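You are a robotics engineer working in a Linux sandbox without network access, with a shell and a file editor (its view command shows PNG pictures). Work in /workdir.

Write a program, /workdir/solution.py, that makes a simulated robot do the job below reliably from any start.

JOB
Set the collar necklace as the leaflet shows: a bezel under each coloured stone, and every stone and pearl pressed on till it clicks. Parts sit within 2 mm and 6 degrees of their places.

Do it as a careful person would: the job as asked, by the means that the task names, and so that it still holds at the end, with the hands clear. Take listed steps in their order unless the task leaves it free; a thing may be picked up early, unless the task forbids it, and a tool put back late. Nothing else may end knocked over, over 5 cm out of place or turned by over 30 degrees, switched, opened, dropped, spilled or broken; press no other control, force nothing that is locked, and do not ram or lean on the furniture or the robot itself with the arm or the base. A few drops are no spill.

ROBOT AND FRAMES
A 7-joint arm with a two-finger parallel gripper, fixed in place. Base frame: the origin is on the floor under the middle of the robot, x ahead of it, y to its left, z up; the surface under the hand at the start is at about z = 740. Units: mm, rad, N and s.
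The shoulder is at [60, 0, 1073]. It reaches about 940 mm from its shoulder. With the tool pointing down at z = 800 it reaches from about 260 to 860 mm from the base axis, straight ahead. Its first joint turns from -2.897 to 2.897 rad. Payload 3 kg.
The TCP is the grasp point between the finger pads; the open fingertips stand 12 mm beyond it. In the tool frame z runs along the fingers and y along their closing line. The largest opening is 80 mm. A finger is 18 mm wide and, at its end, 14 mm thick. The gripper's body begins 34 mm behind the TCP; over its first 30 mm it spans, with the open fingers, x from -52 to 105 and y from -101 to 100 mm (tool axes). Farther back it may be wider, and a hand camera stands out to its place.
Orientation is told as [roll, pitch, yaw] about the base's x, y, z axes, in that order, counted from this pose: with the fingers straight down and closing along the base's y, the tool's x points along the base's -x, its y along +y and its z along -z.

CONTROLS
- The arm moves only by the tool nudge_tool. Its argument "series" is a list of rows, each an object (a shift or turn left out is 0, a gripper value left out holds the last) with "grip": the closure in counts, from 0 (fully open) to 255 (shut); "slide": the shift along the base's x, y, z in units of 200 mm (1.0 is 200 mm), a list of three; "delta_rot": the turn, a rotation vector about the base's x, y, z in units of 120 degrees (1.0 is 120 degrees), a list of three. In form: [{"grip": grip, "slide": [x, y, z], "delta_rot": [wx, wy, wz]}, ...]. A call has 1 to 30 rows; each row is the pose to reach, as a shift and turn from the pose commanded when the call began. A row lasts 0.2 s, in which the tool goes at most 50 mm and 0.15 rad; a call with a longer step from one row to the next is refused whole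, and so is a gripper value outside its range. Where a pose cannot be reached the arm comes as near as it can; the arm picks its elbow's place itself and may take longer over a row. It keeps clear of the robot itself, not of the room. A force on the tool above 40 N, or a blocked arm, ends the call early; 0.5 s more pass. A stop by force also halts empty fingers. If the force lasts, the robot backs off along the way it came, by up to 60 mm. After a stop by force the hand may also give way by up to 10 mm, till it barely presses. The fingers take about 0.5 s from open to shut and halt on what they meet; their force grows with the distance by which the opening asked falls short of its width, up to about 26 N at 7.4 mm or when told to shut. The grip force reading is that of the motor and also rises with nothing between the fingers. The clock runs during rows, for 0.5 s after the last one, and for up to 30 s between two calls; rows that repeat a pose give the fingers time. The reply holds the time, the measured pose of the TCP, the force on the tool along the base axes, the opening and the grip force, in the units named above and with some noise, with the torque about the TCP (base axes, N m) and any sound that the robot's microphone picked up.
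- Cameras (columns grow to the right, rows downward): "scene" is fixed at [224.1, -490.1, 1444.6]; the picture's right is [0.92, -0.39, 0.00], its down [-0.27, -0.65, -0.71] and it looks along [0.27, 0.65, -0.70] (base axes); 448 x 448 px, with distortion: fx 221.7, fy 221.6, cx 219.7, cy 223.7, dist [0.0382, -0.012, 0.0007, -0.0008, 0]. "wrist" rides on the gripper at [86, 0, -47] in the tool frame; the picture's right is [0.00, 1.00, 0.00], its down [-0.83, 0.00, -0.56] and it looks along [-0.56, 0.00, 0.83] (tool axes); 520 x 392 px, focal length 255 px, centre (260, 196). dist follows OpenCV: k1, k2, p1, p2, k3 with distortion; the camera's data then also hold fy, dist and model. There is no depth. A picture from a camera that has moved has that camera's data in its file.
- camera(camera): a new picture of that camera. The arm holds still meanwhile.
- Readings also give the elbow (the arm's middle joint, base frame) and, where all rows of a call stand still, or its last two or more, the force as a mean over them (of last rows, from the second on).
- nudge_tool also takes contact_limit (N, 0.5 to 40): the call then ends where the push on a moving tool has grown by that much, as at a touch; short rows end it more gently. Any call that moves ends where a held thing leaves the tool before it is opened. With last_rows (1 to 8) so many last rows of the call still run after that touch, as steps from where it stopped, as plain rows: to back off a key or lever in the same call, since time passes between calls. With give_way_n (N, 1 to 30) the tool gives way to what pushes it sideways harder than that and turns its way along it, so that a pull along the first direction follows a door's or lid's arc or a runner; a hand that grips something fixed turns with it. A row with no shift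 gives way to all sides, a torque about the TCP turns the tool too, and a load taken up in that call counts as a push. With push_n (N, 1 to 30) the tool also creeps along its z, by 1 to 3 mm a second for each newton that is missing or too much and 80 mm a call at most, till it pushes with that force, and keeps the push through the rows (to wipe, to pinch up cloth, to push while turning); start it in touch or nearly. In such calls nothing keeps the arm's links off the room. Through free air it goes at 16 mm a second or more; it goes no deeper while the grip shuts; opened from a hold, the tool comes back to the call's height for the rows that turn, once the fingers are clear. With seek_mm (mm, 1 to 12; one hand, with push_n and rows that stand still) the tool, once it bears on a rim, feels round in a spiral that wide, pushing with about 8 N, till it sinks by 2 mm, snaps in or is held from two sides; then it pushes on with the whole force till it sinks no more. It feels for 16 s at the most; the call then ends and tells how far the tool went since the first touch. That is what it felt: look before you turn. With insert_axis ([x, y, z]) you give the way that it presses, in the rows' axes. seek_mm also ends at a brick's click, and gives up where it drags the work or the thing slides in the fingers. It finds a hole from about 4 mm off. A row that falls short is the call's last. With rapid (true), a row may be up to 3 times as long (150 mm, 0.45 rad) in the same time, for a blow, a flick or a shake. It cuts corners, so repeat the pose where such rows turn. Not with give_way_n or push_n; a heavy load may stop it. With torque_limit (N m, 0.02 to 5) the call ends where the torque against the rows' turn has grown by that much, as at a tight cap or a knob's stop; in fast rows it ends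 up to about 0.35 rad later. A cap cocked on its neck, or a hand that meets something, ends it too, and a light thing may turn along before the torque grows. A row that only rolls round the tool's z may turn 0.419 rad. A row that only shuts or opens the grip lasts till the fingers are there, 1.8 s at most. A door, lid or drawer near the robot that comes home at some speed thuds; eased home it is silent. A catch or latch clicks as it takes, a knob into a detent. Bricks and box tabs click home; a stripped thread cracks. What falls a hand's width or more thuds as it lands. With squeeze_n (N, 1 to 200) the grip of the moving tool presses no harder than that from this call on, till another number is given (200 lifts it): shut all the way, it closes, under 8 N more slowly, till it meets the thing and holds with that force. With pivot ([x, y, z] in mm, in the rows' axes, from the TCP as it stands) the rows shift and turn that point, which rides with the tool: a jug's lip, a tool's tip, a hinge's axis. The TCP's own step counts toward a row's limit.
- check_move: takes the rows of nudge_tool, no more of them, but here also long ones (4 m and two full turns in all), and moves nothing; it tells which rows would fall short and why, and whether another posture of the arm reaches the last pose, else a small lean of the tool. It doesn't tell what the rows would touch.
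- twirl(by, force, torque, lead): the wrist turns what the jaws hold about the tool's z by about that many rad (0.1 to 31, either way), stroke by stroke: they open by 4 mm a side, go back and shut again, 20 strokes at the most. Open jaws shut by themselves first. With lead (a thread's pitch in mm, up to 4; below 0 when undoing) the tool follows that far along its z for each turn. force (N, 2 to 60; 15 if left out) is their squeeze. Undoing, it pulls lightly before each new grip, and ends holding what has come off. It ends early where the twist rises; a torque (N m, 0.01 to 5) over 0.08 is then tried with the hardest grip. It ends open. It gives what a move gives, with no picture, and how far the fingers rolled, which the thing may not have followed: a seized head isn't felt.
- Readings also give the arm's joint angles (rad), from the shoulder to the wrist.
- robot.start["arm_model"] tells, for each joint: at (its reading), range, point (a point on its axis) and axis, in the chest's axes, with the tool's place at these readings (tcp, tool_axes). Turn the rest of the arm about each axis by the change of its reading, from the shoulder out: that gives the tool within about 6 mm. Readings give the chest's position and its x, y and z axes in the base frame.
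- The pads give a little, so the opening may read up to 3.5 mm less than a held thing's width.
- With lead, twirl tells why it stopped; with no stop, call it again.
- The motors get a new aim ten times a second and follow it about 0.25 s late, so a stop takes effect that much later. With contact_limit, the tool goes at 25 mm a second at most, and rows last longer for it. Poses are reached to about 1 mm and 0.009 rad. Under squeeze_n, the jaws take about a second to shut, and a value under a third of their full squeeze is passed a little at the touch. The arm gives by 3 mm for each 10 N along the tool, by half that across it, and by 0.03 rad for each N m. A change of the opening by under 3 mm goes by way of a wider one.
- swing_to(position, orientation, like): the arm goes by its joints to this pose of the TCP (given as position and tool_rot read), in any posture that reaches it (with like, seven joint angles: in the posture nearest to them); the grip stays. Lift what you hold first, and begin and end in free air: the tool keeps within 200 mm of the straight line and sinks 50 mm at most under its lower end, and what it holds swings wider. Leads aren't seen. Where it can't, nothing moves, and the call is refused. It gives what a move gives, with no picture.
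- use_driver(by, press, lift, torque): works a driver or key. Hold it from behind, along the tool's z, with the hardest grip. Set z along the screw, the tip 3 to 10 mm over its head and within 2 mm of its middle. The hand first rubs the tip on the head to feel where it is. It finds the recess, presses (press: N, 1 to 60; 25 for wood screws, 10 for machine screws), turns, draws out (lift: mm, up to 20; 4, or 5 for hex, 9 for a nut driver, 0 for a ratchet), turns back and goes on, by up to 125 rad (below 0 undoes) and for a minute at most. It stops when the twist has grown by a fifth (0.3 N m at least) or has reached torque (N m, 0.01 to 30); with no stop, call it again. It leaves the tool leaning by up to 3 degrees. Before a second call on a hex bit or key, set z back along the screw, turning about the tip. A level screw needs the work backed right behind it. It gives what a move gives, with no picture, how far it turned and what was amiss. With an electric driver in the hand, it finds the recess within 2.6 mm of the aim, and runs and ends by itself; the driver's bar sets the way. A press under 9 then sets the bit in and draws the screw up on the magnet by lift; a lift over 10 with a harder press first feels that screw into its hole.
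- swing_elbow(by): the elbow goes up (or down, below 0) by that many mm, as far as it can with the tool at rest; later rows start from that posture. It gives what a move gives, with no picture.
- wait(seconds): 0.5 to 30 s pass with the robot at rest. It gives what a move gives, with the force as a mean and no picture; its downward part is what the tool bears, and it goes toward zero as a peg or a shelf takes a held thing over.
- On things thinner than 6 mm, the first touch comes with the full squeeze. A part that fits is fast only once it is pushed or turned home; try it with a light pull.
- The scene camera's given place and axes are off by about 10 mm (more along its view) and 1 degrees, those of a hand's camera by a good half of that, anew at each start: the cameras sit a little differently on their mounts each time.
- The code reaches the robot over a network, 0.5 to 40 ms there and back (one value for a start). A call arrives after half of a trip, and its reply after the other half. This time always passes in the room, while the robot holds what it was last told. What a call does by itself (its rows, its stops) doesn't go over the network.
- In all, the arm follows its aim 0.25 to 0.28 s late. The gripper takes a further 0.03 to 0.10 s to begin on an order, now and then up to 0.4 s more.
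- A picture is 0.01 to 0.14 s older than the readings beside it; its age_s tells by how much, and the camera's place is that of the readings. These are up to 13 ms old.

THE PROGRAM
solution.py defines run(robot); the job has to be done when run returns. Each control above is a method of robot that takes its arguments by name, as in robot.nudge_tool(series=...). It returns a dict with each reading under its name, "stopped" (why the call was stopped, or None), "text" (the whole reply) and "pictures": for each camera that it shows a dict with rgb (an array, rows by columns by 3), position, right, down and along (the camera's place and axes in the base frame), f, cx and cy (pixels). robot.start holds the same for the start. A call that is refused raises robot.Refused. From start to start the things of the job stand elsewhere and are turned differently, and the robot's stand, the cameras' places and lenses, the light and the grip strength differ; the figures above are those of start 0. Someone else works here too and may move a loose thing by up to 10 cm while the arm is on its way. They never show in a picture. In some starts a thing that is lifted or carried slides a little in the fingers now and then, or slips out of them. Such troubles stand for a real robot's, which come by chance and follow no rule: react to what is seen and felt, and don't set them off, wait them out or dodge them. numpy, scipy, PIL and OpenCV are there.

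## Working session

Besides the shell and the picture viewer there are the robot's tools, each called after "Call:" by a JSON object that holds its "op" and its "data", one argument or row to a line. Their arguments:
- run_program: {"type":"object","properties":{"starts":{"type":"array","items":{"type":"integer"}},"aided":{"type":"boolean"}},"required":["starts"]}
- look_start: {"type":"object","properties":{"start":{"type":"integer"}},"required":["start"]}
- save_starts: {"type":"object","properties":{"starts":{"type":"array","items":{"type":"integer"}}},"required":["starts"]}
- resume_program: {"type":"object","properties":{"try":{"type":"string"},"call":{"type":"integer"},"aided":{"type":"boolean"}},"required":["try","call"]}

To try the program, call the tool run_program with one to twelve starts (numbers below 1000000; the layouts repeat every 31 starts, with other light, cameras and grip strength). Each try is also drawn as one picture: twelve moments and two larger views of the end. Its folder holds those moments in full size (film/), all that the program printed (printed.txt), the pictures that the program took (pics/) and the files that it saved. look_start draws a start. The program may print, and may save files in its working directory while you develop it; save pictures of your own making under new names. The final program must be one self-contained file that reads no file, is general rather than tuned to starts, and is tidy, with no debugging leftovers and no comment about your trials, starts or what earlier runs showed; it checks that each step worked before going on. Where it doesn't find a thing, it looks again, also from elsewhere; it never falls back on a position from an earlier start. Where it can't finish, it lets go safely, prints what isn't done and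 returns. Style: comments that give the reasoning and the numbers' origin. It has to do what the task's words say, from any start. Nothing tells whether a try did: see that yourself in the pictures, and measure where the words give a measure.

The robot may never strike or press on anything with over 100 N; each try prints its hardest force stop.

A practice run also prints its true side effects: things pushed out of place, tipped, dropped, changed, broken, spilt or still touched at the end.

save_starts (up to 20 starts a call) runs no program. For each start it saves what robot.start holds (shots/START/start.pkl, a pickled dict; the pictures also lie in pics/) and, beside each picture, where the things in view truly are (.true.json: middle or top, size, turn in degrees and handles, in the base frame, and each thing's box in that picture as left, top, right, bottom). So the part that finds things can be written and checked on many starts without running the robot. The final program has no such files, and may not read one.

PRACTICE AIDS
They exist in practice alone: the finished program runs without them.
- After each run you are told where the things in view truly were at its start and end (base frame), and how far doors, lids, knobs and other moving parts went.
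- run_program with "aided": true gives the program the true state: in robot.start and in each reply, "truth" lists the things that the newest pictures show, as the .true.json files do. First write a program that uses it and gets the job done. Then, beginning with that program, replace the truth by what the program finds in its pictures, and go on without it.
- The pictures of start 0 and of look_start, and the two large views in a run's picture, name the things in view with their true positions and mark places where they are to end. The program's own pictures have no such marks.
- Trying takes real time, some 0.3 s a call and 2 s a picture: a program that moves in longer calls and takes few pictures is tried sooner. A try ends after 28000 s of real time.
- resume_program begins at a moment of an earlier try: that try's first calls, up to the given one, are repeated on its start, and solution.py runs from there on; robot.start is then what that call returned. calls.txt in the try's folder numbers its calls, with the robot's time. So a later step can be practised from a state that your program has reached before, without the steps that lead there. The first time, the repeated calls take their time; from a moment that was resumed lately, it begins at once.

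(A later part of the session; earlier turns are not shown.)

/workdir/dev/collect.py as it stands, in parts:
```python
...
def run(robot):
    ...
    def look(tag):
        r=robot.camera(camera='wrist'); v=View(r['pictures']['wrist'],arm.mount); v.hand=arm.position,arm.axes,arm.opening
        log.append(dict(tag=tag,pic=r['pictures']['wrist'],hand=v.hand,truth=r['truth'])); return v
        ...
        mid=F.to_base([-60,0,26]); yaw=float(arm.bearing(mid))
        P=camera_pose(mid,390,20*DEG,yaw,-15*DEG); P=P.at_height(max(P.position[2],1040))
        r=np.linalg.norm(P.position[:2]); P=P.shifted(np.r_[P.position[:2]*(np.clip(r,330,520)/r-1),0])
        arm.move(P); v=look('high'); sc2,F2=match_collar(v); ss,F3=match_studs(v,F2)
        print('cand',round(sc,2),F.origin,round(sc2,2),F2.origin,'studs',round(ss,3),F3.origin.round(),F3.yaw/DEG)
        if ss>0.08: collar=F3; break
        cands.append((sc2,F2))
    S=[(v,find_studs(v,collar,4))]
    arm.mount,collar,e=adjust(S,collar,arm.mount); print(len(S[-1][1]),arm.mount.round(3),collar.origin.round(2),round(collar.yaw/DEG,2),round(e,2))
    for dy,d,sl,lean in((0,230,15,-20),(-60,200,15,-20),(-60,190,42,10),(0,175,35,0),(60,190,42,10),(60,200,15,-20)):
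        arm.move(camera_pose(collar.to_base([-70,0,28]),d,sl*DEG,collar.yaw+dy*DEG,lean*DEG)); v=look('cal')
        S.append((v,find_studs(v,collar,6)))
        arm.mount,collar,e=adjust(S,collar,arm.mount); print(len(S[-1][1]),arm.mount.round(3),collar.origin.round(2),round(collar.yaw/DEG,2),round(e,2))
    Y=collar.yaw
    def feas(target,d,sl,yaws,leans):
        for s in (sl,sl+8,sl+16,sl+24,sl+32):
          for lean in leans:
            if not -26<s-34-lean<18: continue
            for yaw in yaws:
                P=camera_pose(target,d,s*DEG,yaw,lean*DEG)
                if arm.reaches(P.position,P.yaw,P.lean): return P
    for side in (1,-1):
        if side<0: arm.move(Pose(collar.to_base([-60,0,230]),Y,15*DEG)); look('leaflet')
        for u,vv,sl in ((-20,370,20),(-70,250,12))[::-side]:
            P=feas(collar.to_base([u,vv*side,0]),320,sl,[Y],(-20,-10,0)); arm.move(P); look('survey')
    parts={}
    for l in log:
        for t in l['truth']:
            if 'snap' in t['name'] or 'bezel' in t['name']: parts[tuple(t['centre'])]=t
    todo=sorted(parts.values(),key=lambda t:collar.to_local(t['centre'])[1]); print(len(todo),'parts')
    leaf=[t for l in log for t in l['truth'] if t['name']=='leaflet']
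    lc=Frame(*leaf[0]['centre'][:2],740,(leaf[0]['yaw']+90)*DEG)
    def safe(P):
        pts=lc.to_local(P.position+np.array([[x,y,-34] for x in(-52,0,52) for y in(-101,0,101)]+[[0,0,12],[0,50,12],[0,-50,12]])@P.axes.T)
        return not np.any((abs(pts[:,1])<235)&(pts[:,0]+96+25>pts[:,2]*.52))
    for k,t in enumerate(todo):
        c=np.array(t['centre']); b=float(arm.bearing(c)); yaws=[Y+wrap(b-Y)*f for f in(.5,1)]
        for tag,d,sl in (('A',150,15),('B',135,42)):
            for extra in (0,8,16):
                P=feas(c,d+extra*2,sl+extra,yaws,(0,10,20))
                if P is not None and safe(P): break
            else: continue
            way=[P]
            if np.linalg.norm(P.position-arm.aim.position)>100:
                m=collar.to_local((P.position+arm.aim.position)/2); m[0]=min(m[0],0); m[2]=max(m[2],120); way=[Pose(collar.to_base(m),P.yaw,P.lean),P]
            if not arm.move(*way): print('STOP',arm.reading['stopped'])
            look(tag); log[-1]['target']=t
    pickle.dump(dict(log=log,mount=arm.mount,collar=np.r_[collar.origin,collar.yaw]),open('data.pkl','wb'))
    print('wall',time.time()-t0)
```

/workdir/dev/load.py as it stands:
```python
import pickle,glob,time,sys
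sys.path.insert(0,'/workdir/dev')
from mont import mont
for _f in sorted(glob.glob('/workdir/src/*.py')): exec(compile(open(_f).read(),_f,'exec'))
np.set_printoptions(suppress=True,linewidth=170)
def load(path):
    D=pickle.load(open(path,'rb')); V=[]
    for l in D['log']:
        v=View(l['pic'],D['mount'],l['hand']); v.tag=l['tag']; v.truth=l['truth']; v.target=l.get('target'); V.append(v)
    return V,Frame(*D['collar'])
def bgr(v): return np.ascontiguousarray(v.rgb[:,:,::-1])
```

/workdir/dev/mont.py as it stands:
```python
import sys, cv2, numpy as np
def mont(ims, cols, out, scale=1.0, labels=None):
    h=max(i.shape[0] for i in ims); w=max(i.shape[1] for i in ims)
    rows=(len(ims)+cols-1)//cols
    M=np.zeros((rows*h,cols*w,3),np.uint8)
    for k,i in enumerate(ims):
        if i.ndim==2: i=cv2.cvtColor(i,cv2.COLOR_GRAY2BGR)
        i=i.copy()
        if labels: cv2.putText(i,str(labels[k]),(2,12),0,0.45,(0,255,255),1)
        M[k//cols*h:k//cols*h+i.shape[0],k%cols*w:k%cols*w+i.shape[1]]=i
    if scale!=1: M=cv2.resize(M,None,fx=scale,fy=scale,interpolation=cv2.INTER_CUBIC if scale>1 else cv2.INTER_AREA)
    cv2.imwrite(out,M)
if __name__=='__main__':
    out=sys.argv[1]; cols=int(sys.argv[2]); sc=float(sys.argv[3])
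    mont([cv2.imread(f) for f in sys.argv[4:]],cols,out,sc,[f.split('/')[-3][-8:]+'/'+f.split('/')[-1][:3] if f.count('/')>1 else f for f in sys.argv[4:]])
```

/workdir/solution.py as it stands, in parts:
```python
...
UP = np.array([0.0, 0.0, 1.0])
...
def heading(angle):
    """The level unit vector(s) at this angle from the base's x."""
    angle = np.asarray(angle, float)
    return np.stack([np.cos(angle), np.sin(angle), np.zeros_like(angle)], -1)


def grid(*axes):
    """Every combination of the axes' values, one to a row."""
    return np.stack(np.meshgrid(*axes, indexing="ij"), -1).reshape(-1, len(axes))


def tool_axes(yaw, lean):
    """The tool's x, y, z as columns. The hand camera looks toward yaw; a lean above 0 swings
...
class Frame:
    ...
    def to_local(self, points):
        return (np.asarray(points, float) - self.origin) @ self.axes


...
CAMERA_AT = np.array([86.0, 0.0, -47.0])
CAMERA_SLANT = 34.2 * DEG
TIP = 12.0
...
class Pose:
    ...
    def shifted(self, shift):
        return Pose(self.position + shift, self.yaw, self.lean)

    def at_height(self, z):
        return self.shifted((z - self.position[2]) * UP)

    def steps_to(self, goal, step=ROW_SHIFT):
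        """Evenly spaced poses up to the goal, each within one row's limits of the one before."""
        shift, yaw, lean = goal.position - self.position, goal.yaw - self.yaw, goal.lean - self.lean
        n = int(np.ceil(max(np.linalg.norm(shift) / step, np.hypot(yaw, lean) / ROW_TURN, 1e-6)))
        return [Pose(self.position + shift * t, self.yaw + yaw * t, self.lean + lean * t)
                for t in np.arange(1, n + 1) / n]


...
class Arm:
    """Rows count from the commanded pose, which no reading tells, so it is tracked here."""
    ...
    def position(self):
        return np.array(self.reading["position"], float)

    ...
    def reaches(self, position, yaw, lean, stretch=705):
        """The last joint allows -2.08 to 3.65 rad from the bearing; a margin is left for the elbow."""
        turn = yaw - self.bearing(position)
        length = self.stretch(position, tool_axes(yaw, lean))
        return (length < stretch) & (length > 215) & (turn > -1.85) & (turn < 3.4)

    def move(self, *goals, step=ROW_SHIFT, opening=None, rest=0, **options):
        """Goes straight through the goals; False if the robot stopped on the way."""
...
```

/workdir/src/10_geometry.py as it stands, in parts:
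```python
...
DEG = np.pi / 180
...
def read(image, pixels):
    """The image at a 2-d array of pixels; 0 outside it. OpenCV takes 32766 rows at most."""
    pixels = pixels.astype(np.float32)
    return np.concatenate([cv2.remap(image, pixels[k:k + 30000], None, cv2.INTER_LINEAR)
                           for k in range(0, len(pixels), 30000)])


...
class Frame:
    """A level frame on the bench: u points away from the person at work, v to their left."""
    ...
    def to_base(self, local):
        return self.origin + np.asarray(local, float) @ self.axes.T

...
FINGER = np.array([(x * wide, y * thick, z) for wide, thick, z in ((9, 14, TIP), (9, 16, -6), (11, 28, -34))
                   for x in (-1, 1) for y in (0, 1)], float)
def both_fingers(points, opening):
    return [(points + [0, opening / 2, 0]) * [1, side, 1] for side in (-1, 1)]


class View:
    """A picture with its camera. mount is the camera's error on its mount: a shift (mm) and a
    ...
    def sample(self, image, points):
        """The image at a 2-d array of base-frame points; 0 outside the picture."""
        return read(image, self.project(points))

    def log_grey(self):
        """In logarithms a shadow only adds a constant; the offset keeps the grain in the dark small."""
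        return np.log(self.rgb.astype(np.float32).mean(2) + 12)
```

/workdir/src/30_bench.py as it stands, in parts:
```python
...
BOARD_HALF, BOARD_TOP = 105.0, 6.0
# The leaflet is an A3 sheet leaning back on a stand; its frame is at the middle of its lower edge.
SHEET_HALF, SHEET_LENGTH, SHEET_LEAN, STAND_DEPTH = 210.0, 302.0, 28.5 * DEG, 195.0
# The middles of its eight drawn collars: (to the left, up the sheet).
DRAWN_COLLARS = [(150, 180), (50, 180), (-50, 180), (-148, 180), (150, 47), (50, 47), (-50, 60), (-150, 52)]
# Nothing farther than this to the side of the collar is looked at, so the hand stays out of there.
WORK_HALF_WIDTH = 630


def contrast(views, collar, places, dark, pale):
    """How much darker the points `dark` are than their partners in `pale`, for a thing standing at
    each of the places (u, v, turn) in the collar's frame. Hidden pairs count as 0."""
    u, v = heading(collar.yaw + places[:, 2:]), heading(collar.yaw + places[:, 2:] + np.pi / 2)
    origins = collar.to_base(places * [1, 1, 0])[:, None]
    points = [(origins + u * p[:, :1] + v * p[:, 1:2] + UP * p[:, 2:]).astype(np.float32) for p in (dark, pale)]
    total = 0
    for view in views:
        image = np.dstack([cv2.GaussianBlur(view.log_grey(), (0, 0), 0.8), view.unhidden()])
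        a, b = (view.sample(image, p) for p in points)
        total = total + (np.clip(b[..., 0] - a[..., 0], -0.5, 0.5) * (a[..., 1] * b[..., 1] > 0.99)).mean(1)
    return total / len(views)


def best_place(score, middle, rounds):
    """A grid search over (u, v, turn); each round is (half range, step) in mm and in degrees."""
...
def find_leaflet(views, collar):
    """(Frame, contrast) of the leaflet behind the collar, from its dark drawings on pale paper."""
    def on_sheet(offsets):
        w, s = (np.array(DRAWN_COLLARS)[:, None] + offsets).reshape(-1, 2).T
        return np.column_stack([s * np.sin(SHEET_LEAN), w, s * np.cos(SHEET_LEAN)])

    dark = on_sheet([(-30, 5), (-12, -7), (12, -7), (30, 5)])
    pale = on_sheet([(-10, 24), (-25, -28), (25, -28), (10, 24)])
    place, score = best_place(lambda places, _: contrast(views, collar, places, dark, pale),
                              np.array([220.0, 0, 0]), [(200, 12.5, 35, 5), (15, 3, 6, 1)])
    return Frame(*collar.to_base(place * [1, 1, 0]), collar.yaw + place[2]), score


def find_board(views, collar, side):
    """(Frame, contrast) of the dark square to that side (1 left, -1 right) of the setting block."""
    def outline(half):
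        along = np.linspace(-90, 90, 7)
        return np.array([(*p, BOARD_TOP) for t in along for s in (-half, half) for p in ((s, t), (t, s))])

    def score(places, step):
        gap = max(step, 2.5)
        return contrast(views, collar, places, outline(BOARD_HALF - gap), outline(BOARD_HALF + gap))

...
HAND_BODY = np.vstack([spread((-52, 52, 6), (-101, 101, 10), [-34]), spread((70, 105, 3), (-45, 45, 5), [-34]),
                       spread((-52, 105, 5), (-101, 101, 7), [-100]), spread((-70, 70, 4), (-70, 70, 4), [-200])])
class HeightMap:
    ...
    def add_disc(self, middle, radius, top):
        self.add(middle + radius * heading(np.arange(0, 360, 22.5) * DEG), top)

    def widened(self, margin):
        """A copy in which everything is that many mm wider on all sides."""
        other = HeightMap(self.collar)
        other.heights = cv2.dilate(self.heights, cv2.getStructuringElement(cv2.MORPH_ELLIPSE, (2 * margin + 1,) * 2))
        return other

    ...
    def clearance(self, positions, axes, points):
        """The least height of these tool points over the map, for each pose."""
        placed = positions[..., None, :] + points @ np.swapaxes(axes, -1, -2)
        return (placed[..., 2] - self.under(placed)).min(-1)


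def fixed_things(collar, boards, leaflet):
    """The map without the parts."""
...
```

View /workdir/view/a.png

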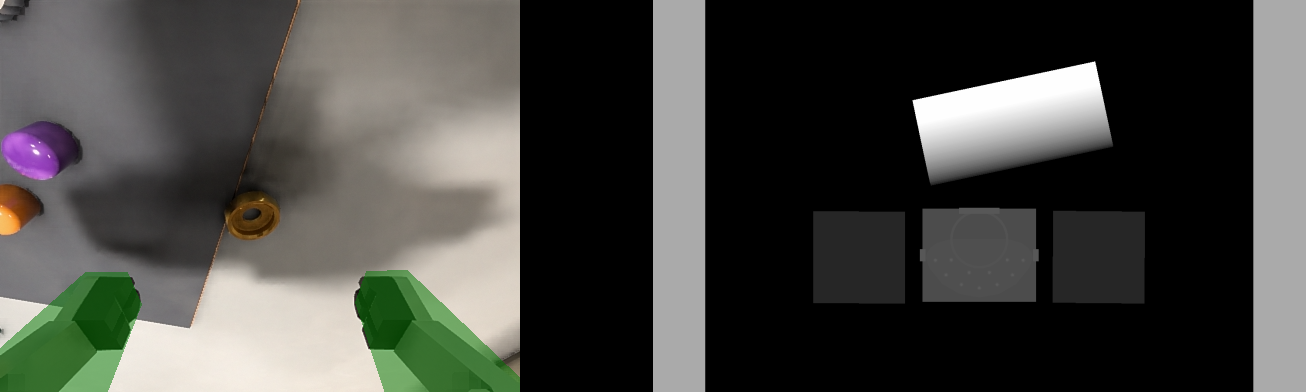

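```bash
cd /workdir; python3 - <<'E'
exec(open('dev/load.py').read())
from scipy.signal import find_peaks
x=np.load('dev/x0.npy')[:6]
r=pickle.load(open('runs/003_start0/shot_000.pkl','rb')); v0=View(r['pictures']['wrist'],x)
V,C=load('runs/008_start3/data.pkl'); v3=[v for v in V if v.tag=='leaflet'][0]
def rect(v,L,u0,lean):
    s,w=np.meshgrid(np.arange(-20,320,.5),np.arange(-230,230,.5),indexing='ij')
    return v.sample(v.log_grey(),L.to_base(np.stack([u0+s*np.sin(lean),w,s*np.cos(lean)],-1)))
for v,L in((v0,Frame(513,656,740,35*DEG)),(v3,Frame(997,-5,740,15*DEG))):
    a=rect(v,L,-98,30*DEG); h=cv2.GaussianBlur(a,(0,0),6)-a
    for s0,s1 in((12,26),(105,115),(146,158),(228,240)):
        p=h[(s0+20)*2:(s1+20)*2].mean(0); print('w',s0,find_peaks(p,height=.04)[0]*.5-230)
    for w0,w1 in((-95,-80),(5,15),(85,97)):
        p=np.median(h[:,(w0+230)*2:(w1+230)*2],1); print('s',w0,find_peaks(p,height=.04)[0]*.5-20)
E
```

```text
w 12 [-211.  -201.5 -101.5   -1.   101.   202.5  212.5]
w 105 [-210.5 -201.  -100.5    0.   101.5  202.5  213. ]
w 146 [-210.5 -200.  -100.5    0.   102.   202.5  213.5]
w 228 [-209.5 -199.  -100.     1.   102.5  203.5  214. ]
s -95 [  4.   11.   57.   58.5  60.   62.5  63.5  73.   77.  142.  176.5 191.5 198.  251.  253.  263.  267.  268.  270.5 274.  306.5]
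s 5 [  3.   10.   45.   46.   47.5  48.5  53.   54.5  58.5  62.  117.5 123.5 141.  178.5 181.  183.5 188.5 193.5 252.  253.5 256.  262.5 266.5 267.5 273.5 306. ]
s 85 [  1.5   9.5  51.   52.5  54.5  57.   58.5  61.   70.5 119.  129.  137.5 190.5 192.5 194.5 195.5 196.5 205.  251.5 270.5 289.  295.5 305.5]
w 12 [-210.  -200.  -101.5   -1.   100.5  200.5  210.5]
w 105 [-186.  -184.5 -132.5 -112.5 -101.5   -1.   100.5  200.   211. ]
w 146 [-216.5 -133.5 -132.  -124.5 -109.    -0.5  100.   200.   216.   221.5]
w 228 [-211.5 -201.  -101.    -0.5  100.   200.   211. ]
s -95 [  2.   10.   56.   57.   59.5  63.   72.5  75.  141.5 175.  189.  190.5 193.  196.  250.  260.5]
s 5 [  2.   10.   45.   47.   52.5  55.5  57.5  61.5 117.  122.5 141.  176.5 178.  181.  182.5 189.  194.  251.  253.  263. ]
s 85 [  2.   10.   53.5  57.   59.   62.5  71.  119.  122.5 124.  128.5 137.5 195.  196.  203.5 251.5 265.5]
```

```bash
cd /workdir; python3 - <<'E'
s=open('src/30_bench.py').read()
s=s.replace("210.0, 302.0, 28.5 * DEG, 195.0","210.0, 306.0, 30 * DEG, 195.0")
s=s.replace('''# The middles of its eight drawn collars: (to the left, up the sheet).
''','''# On the sheet, as (to the left, up): the middles of its eight drawn collars, and its ruled lines.
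''').replace('''(-150, 52)]
''','''(-150, 52)]
RULED_UP, RULED_ACROSS = (-201, -100.7, 0, 100.7, 201), (10, 141.5)
''')
a=s.index('    """(Frame, contrast) of the leaflet'); b=s.index("    return Frame(*collar.to_base(place * [1, 1, 0]), collar.yaw + place[2]), score")
s=s[:a]+'''    """(Frame, contrast) of the leaflet behind the collar: roughly by its dark drawings, then by its lines."""
    def on_sheet(points):
        w, s = np.reshape(points, (-1, 2)).T
        return np.column_stack([s * np.sin(SHEET_LEAN), w, s * np.cos(SHEET_LEAN)])

    def scorer(dark, pale):
        return lambda places, _: contrast(views, collar, places, on_sheet(dark), on_sheet(pale))

    drawn = np.array(DRAWN_COLLARS)[:, None]
    place, score = best_place(scorer(drawn + [(-30, 5), (-12, -7), (12, -7), (30, 5)],
                                     drawn + [(-10, 24), (-25, -28), (25, -28), (10, 24)]),
                              np.array([220.0, 0, 0]), [(200, 12.5, 35, 5), (15, 3, 6, 1)])
    upright, level = grid(RULED_UP, [20, 100, 155, 228]), grid([-175, -125, -75, -25, 25, 75, 125, 175], RULED_ACROSS)
    place, _ = best_place(scorer(np.vstack([upright, upright, level, level]),
                                 np.vstack([upright - [4, 0], upright + [4, 0], level - [0, 4], level + [0, 4]])),
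                          place, [(18, 1.5, 6, 0.5)])
'''+s[b:]
s=s.replace("gap = max(step, 2.5)","gap = max(step, 1.2)")
open('src/30_bench.py','w').write(s)
E
cat > src/55_routes.py <<'E'


def hand_is_clear(room, positions, axes, opening, reach=0.0):
    """For each pose: do the hand, the fingers and a part that reaches so far past the fingertips
    stay over the (widened) map?"""
    fingers = np.vstack(both_fingers(FINGER, opening) + [[[x, 0, TIP + reach] for x in (-10, 0, 10)]])
    return room.clearance(positions, axes, np.vstack([HAND_BODY, fingers])) > 4


def plan_route(arm, room, goal, opening, reach=0.0):
    """Waypoints to the goal, or None. The lowest way that is clear comes first, so that a part that
    slips has little height to fall; then ways that are higher or drawn back from the leaflet."""
    def drawn_back(pose, z, back):
        return pose.at_height(max(z, pose.position[2])).shifted(-back * room.collar.axes[:, 0])

    def clear(way):
        poses = [pose for a, b in zip(way, way[1:]) for pose in a.steps_to(b, 12)]
        positions, axes = np.array([p.position for p in poses]), np.array([p.axes for p in poses])
        # Straight up from the start and straight down to the goal is the caller's to check.
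        upright = [np.linalg.norm((positions - end.position)[:, :2], axis=1) < 0.5 for end in (way[0], way[-1])]
        alike = [np.abs(axes - end.axes).max((1, 2)) < 1e-6 for end in (way[0], way[-1])]
        exempt = (upright[0] & alike[0]) | (upright[1] & alike[1])
        stretch = arm.stretch(positions, axes)
        return (exempt | hand_is_clear(room, positions, axes, opening, reach) & (stretch < 717) & (stretch > 200)).all()

    start, bench = arm.aim, room.collar.origin[2]
    for back_start, back_goal in ((0, 0), (60, 0), (0, 60), (60, 60), (130, 130), (220, 220)):
        for height in (0, 45, 60, 75, 95, 130, 180):
            z = bench + height
            way = [start, drawn_back(start, z, 0), drawn_back(start, z, back_start),
                   drawn_back(goal, z, back_goal), drawn_back(goal, z, 0), goal]
            way = [start] + [b for a, b in zip(way, way[1:])
                             if np.abs(b.position - a.position).max() > 0.01 or np.abs(b.axes - a.axes).max() > 1e-6]
            if len(way) == 1 or clear(way):
                return way[1:]
    return None


def viewpoints(arm, room, target, distance, slant, yaw):
    """Poses that see the target about as asked and are reached and clear, the nearest to the wish first."""
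    options = grid(np.arange(-120, 181, 15), np.arange(-20, 31, 10), np.arange(-5, 60, 5), [1, 1.25, 1.6])
    yaws, leans, slants = yaw + options[:, 0] * DEG, options[:, 1] * DEG, options[:, 2] * DEG
    axes = tool_axes(yaws, leans)
    rays = heading(yaws) * np.sin(slants)[:, None] - UP * np.cos(slants)[:, None]
    positions = target - distance * options[:, 3:] * rays - axes @ CAMERA_AT
    # The picture ends 37 degrees above the camera's axis, and the fingers begin 17 degrees below it.
    off_axis = slants - leans - CAMERA_SLANT
    good = np.flatnonzero(arm.reaches(positions, yaws, leans) & (off_axis > -25 * DEG) & (off_axis < 13 * DEG))
    good = good[hand_is_clear(room, positions[good] - 8 * UP, axes[good], 80)]
    cost = np.abs(slants - slant) + 0.3 * np.abs(yaws - yaw) + 0.5 * np.abs(leans) + options[:, 3]
    return [Pose(positions[k], yaws[k], leans[k]) for k in good[np.argsort(cost[good])][:12]]
E
python3 - <<'E'
s=open('dev/collect.py').read()
s=s.replace("v=View(r['pictures']['wrist'],arm.mount); v.hand=arm.position,arm.axes,arm.opening","v=View(r['pictures']['wrist'],arm.mount,(arm.position,arm.axes,arm.opening))")
a=s.index("    Y=collar.yaw"); b=s.index("    pickle.dump")
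s=s[:a]+'''    Y=collar.yaw
    arm.move(Pose(collar.to_base([-40,0,250]),Y,12*DEG)); lv=look('leaflet')
    L,sc=find_leaflet([S[0][0],lv],collar); print('leaflet',L.to_base([98,0,0]).round(),round(L.yaw/DEG,1),round(sc,2),collar.to_local(L.origin).round(),[(t['centre'],t['yaw']+90) for l in log for t in l['truth'] if t['name']=='leaflet'][:1])
    room=fixed_things(collar,[],L).widened(12)
    def see(target,d,sl,yaw,tag):
        for P in viewpoints(arm,room,target,d,sl*DEG,yaw):
            w=plan_route(arm,room,P,80)
            if w is not None:
                if not arm.move(*w): print('STOP',arm.reading['stopped'])
                return look(tag)
        print('no view',target)
    B=[]
    for side in (1,-1):
        vs=[see(collar.to_base([u,vv*side,0]),320,sl,Y,'survey') for u,vv,sl in ((0,380,20),(-60,250,10))[::-side]]
        b,sc=find_board(vs,collar,side); B.append(b); print('board',collar.to_local(b.origin).round(1),round((b.yaw-Y)/DEG,1),round(sc,2))
    parts={}
    for l in log:
        for t in l['truth']:
            if 'snap' in t['name'] or 'bezel' in t['name']: parts[tuple(t['centre'])]=t
    todo=sorted(parts.values(),key=lambda t:collar.to_local(t['centre'])[1]); print(len(todo),'parts')
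    H=fixed_things(collar,B,L)
    for t in todo: H.add_disc(np.array(t['centre']),15,t['foot_top_z'][1]-740)
    room=H.widened(12)
    for k,t in enumerate(todo):
        if t['tilt']==0 and 'pearl' not in t['name'] and k%2: continue
        c=np.array(t['centre'])
        for tag,d,sl in (('A',150,12),('B',135,42)):
            if see(c,d,sl,Y,tag): log[-1]['target']=t
'''+s[b:].replace("collar=np.r_[collar.origin,collar.yaw])","collar=np.r_[collar.origin,collar.yaw],frames=[np.r_[f.origin,f.yaw] for f in B+[L]])")
s=s.replace("print(len(S[-1][1]),arm.mount.round(3),collar.origin.round(2),round(collar.yaw/DEG,2),round(e,2))","pass").replace("    Y=collar.yaw\n","    Y=collar.yaw; print([len(f) for _,f in S],arm.mount[:3].round(1),collar.origin.round(2),round(collar.yaw/DEG,2),round(e,2))\n")
open('dev/collect.py','w').write(s)
E
python3 - <<'E'
exec(open('dev/load.py').read())
V,C=load('runs/008_start3/data.pkl')
t=time.time(); L,s=find_leaflet([v for v in V if v.tag in('high','leaflet')],C); print(L.to_base([98,0,0]),L.yaw/DEG,s,time.time()-t)
for side in(1,-1):
    t=time.time(); b,s=find_board([v for v in V if v.tag=='survey' and C.to_local(v.eye)[1]*side>0],C,side); print(b.origin,b.yaw/DEG,s,time.time()-t)
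class R: start=pickle.load(open('shots/3/start.pkl','rb'))
arm=Arm(R); room=fixed_things(C,[],L).widened(12)
for tg,d,sl in (([700,340,740],320,10),([863,292,749],150,12),([863,292,749],135,42),([806,-236,749],135,42),([550,-204,749],150,12)):
    t=time.time(); P=viewpoints(arm,room,np.array(tg,float),d,sl*DEG,0)[0]; w=plan_route(arm,room,P,80); arm.aim=P
    print(P.position.round(),round(P.yaw/DEG),round(P.lean/DEG),[p.position.round().tolist() for p in w],round(time.time()-t,2))
E
cat src/*.py dev/collect.py > solution.py
```

```text
[988.84624947 -20.87707209 739.4602764 ] 14.989112237312847 0.22128361463546753 1.828897476196289
[697.25386437 338.8140785  739.4602764 ] -0.01088776268715222 0.1959652304649353 0.2919189929962158
[ 699.14934932 -211.18629162  739.4602764 ] -0.7608877626871523 0.21621641516685486 0.29529285430908203
[ 730.  340. 1008.] 0 0 [[730.0, 340.0, 1008.0]] 0.05
[863. 292. 849.] 15 20 [[863.0, 292.0, 849.0]] 0.01
[874. 292. 855.] 0 30 [[874.0, 292.0, 855.0]] 0.01
[ 805. -236.  805.] 0 0 [[874.0, 292.0, 869.0], [805.0, -236.0, 869.0], [805.0, -236.0, 805.0]] 0.07
[ 610. -204.  850.] 0 0 [[610.0, -204.0, 850.0]] 0.05
```

```bash
cd /workdir; python3 - <<'E'
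exec(open('dev/load.py').read())
V,C=load('runs/008_start3/data.pkl')
old=best_place
def best_place(score,m,rounds):
    r=old(score,m,rounds); print('  ',r[0].round(2),r[1])
    if len(rounds)==1:
        T=C.to_local(Frame(997,-5,740,15*DEG).to_base([-98,0,0])); T[2]=15*DEG-C.yaw; print('true',T,score(T[None],1))
    return r
for tags in (('high','leaflet'),('leaflet',)):
    L,s=find_leaflet([v for v in V if v.tag in tags],C)
for v in [v for v in V if v.tag=='survey']:
    side=np.sign(C.to_local(v.eye)[1]); B=Frame(700,65+275*side,740,0); g=v.log_grey(); o=[]
    for ax,sg in((0,-1),(0,1),(1,-1),(1,1)):
        d,t=np.meshgrid(np.arange(98,112,.25),np.arange(-80,80,2.)); P=np.zeros(d.shape+(3,)); P[...,ax]=sg*d; P[...,1-ax]=t; P[...,2]=6
        p=np.median(v.sample(g,B.to_base(P)),0); gr=np.diff(p); o.append(98.125+.25*gr.argmax())
    print(o)
E
```

```text
   [172.5  -97.     0.23] 0.22128361463546753
   [ 154.5  -110.5     0.26] 0.06897624582052231
true [162.65555492 -94.63936643   0.26198942] [0.03303282]
   [157.5  -88.     0.24] 0.4375
   [147.   -79.     0.26] 0.10618429630994797
true [162.65555492 -94.63936643   0.26198942] [0.0821573]
[np.float64(104.375), np.float64(102.125), np.float64(103.875), np.float64(103.375)]
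[np.float64(104.375), np.float64(100.625), np.float64(101.875), np.float64(103.125)]
[np.float64(104.125), np.float64(101.625), np.float64(103.875), np.float64(102.625)]
[np.float64(104.875), np.float64(100.375), np.float64(102.625), np.float64(103.875)]
```

```bash
cd /workdir; python3 - <<'E'
s=open('src/30_bench.py').read()
s=s.replace("def contrast(views, collar, places, dark, pale):","def contrast(views, collar, places, dark, pale, limit=0.5):").replace("-0.5, 0.5) * (a[...","-limit, limit) * (a[...")
s=s.replace("each of the places (u, v, turn) in the collar's frame. Hidden pairs count as 0.","each of the places (u, v, turn) in the collar's frame. A pair counts up to limit; hidden, as 0.")
s=s.replace('''    def scorer(dark, pale):
        return lambda places, _: contrast(views, collar, places, on_sheet(dark), on_sheet(pale))''','''    def scorer(dark, pale, limit=0.5):
        return lambda places, _: contrast(views, collar, places, on_sheet(dark), on_sheet(pale), limit)''')
s=s.replace("level + [0, 4]])),","level + [0, 4]]), 0.06),")
s=s.replace('''        gap = max(step, 1.2)
        return contrast(views, collar, places, outline(BOARD_HALF - gap), outline(BOARD_HALF + gap))''','''        # The dark felt ends 2 mm short of the board's edge.
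        gap = max(step, 2.0)
        return contrast(views, collar, places, outline(BOARD_HALF - 2 - gap), outline(BOARD_HALF - 2 + gap), 1.0)''')
open('src/30_bench.py','w').write(s)
E
python3 - <<'E'
exec(open('dev/load.py').read())
V,C=load('runs/008_start3/data.pkl')
for vs in ([v for v in V if v.tag in ('high','leaflet')][1:],[v for v in V if v.tag=='leaflet'],[V[2],V[5],[v for v in V if v.tag=='leaflet'][0]]):
    L,s=find_leaflet(vs,C); print(L.to_base([98,0,0]),L.yaw/DEG,s)
for side in(1,-1):
    t=time.time(); b,s=find_board([v for v in V if v.tag=='survey' and C.to_local(v.eye)[1]*side>0],C,side); print(b.origin,b.yaw/DEG,s,time.time()-t)
E
sed -i 's/find_leaflet(\[S\[0\]\[0\],lv\],collar)/find_leaflet([S[1][0],S[4][0],lv],collar)/' dev/collect.py; cat src/*.py dev/collect.py > solution.py
```

```text
[997.84909972  -5.8787826  739.4602764 ] 14.989112237312847 0.2569575905799866
[997.84909972  -5.8787826  739.4602764 ] 14.989112237312847 0.4375
[997.84919473  -5.37878261 739.4602764 ] 14.989112237312847 0.18762393295764923
[699.25414937 340.31369842 739.4602764 ] -0.2608877626871522 0.43375903367996216 0.3050193786621094
[ 698.14953936 -210.18610161  739.4602764 ] -0.5108877626871522 0.4007796049118042 0.28875112533569336
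```

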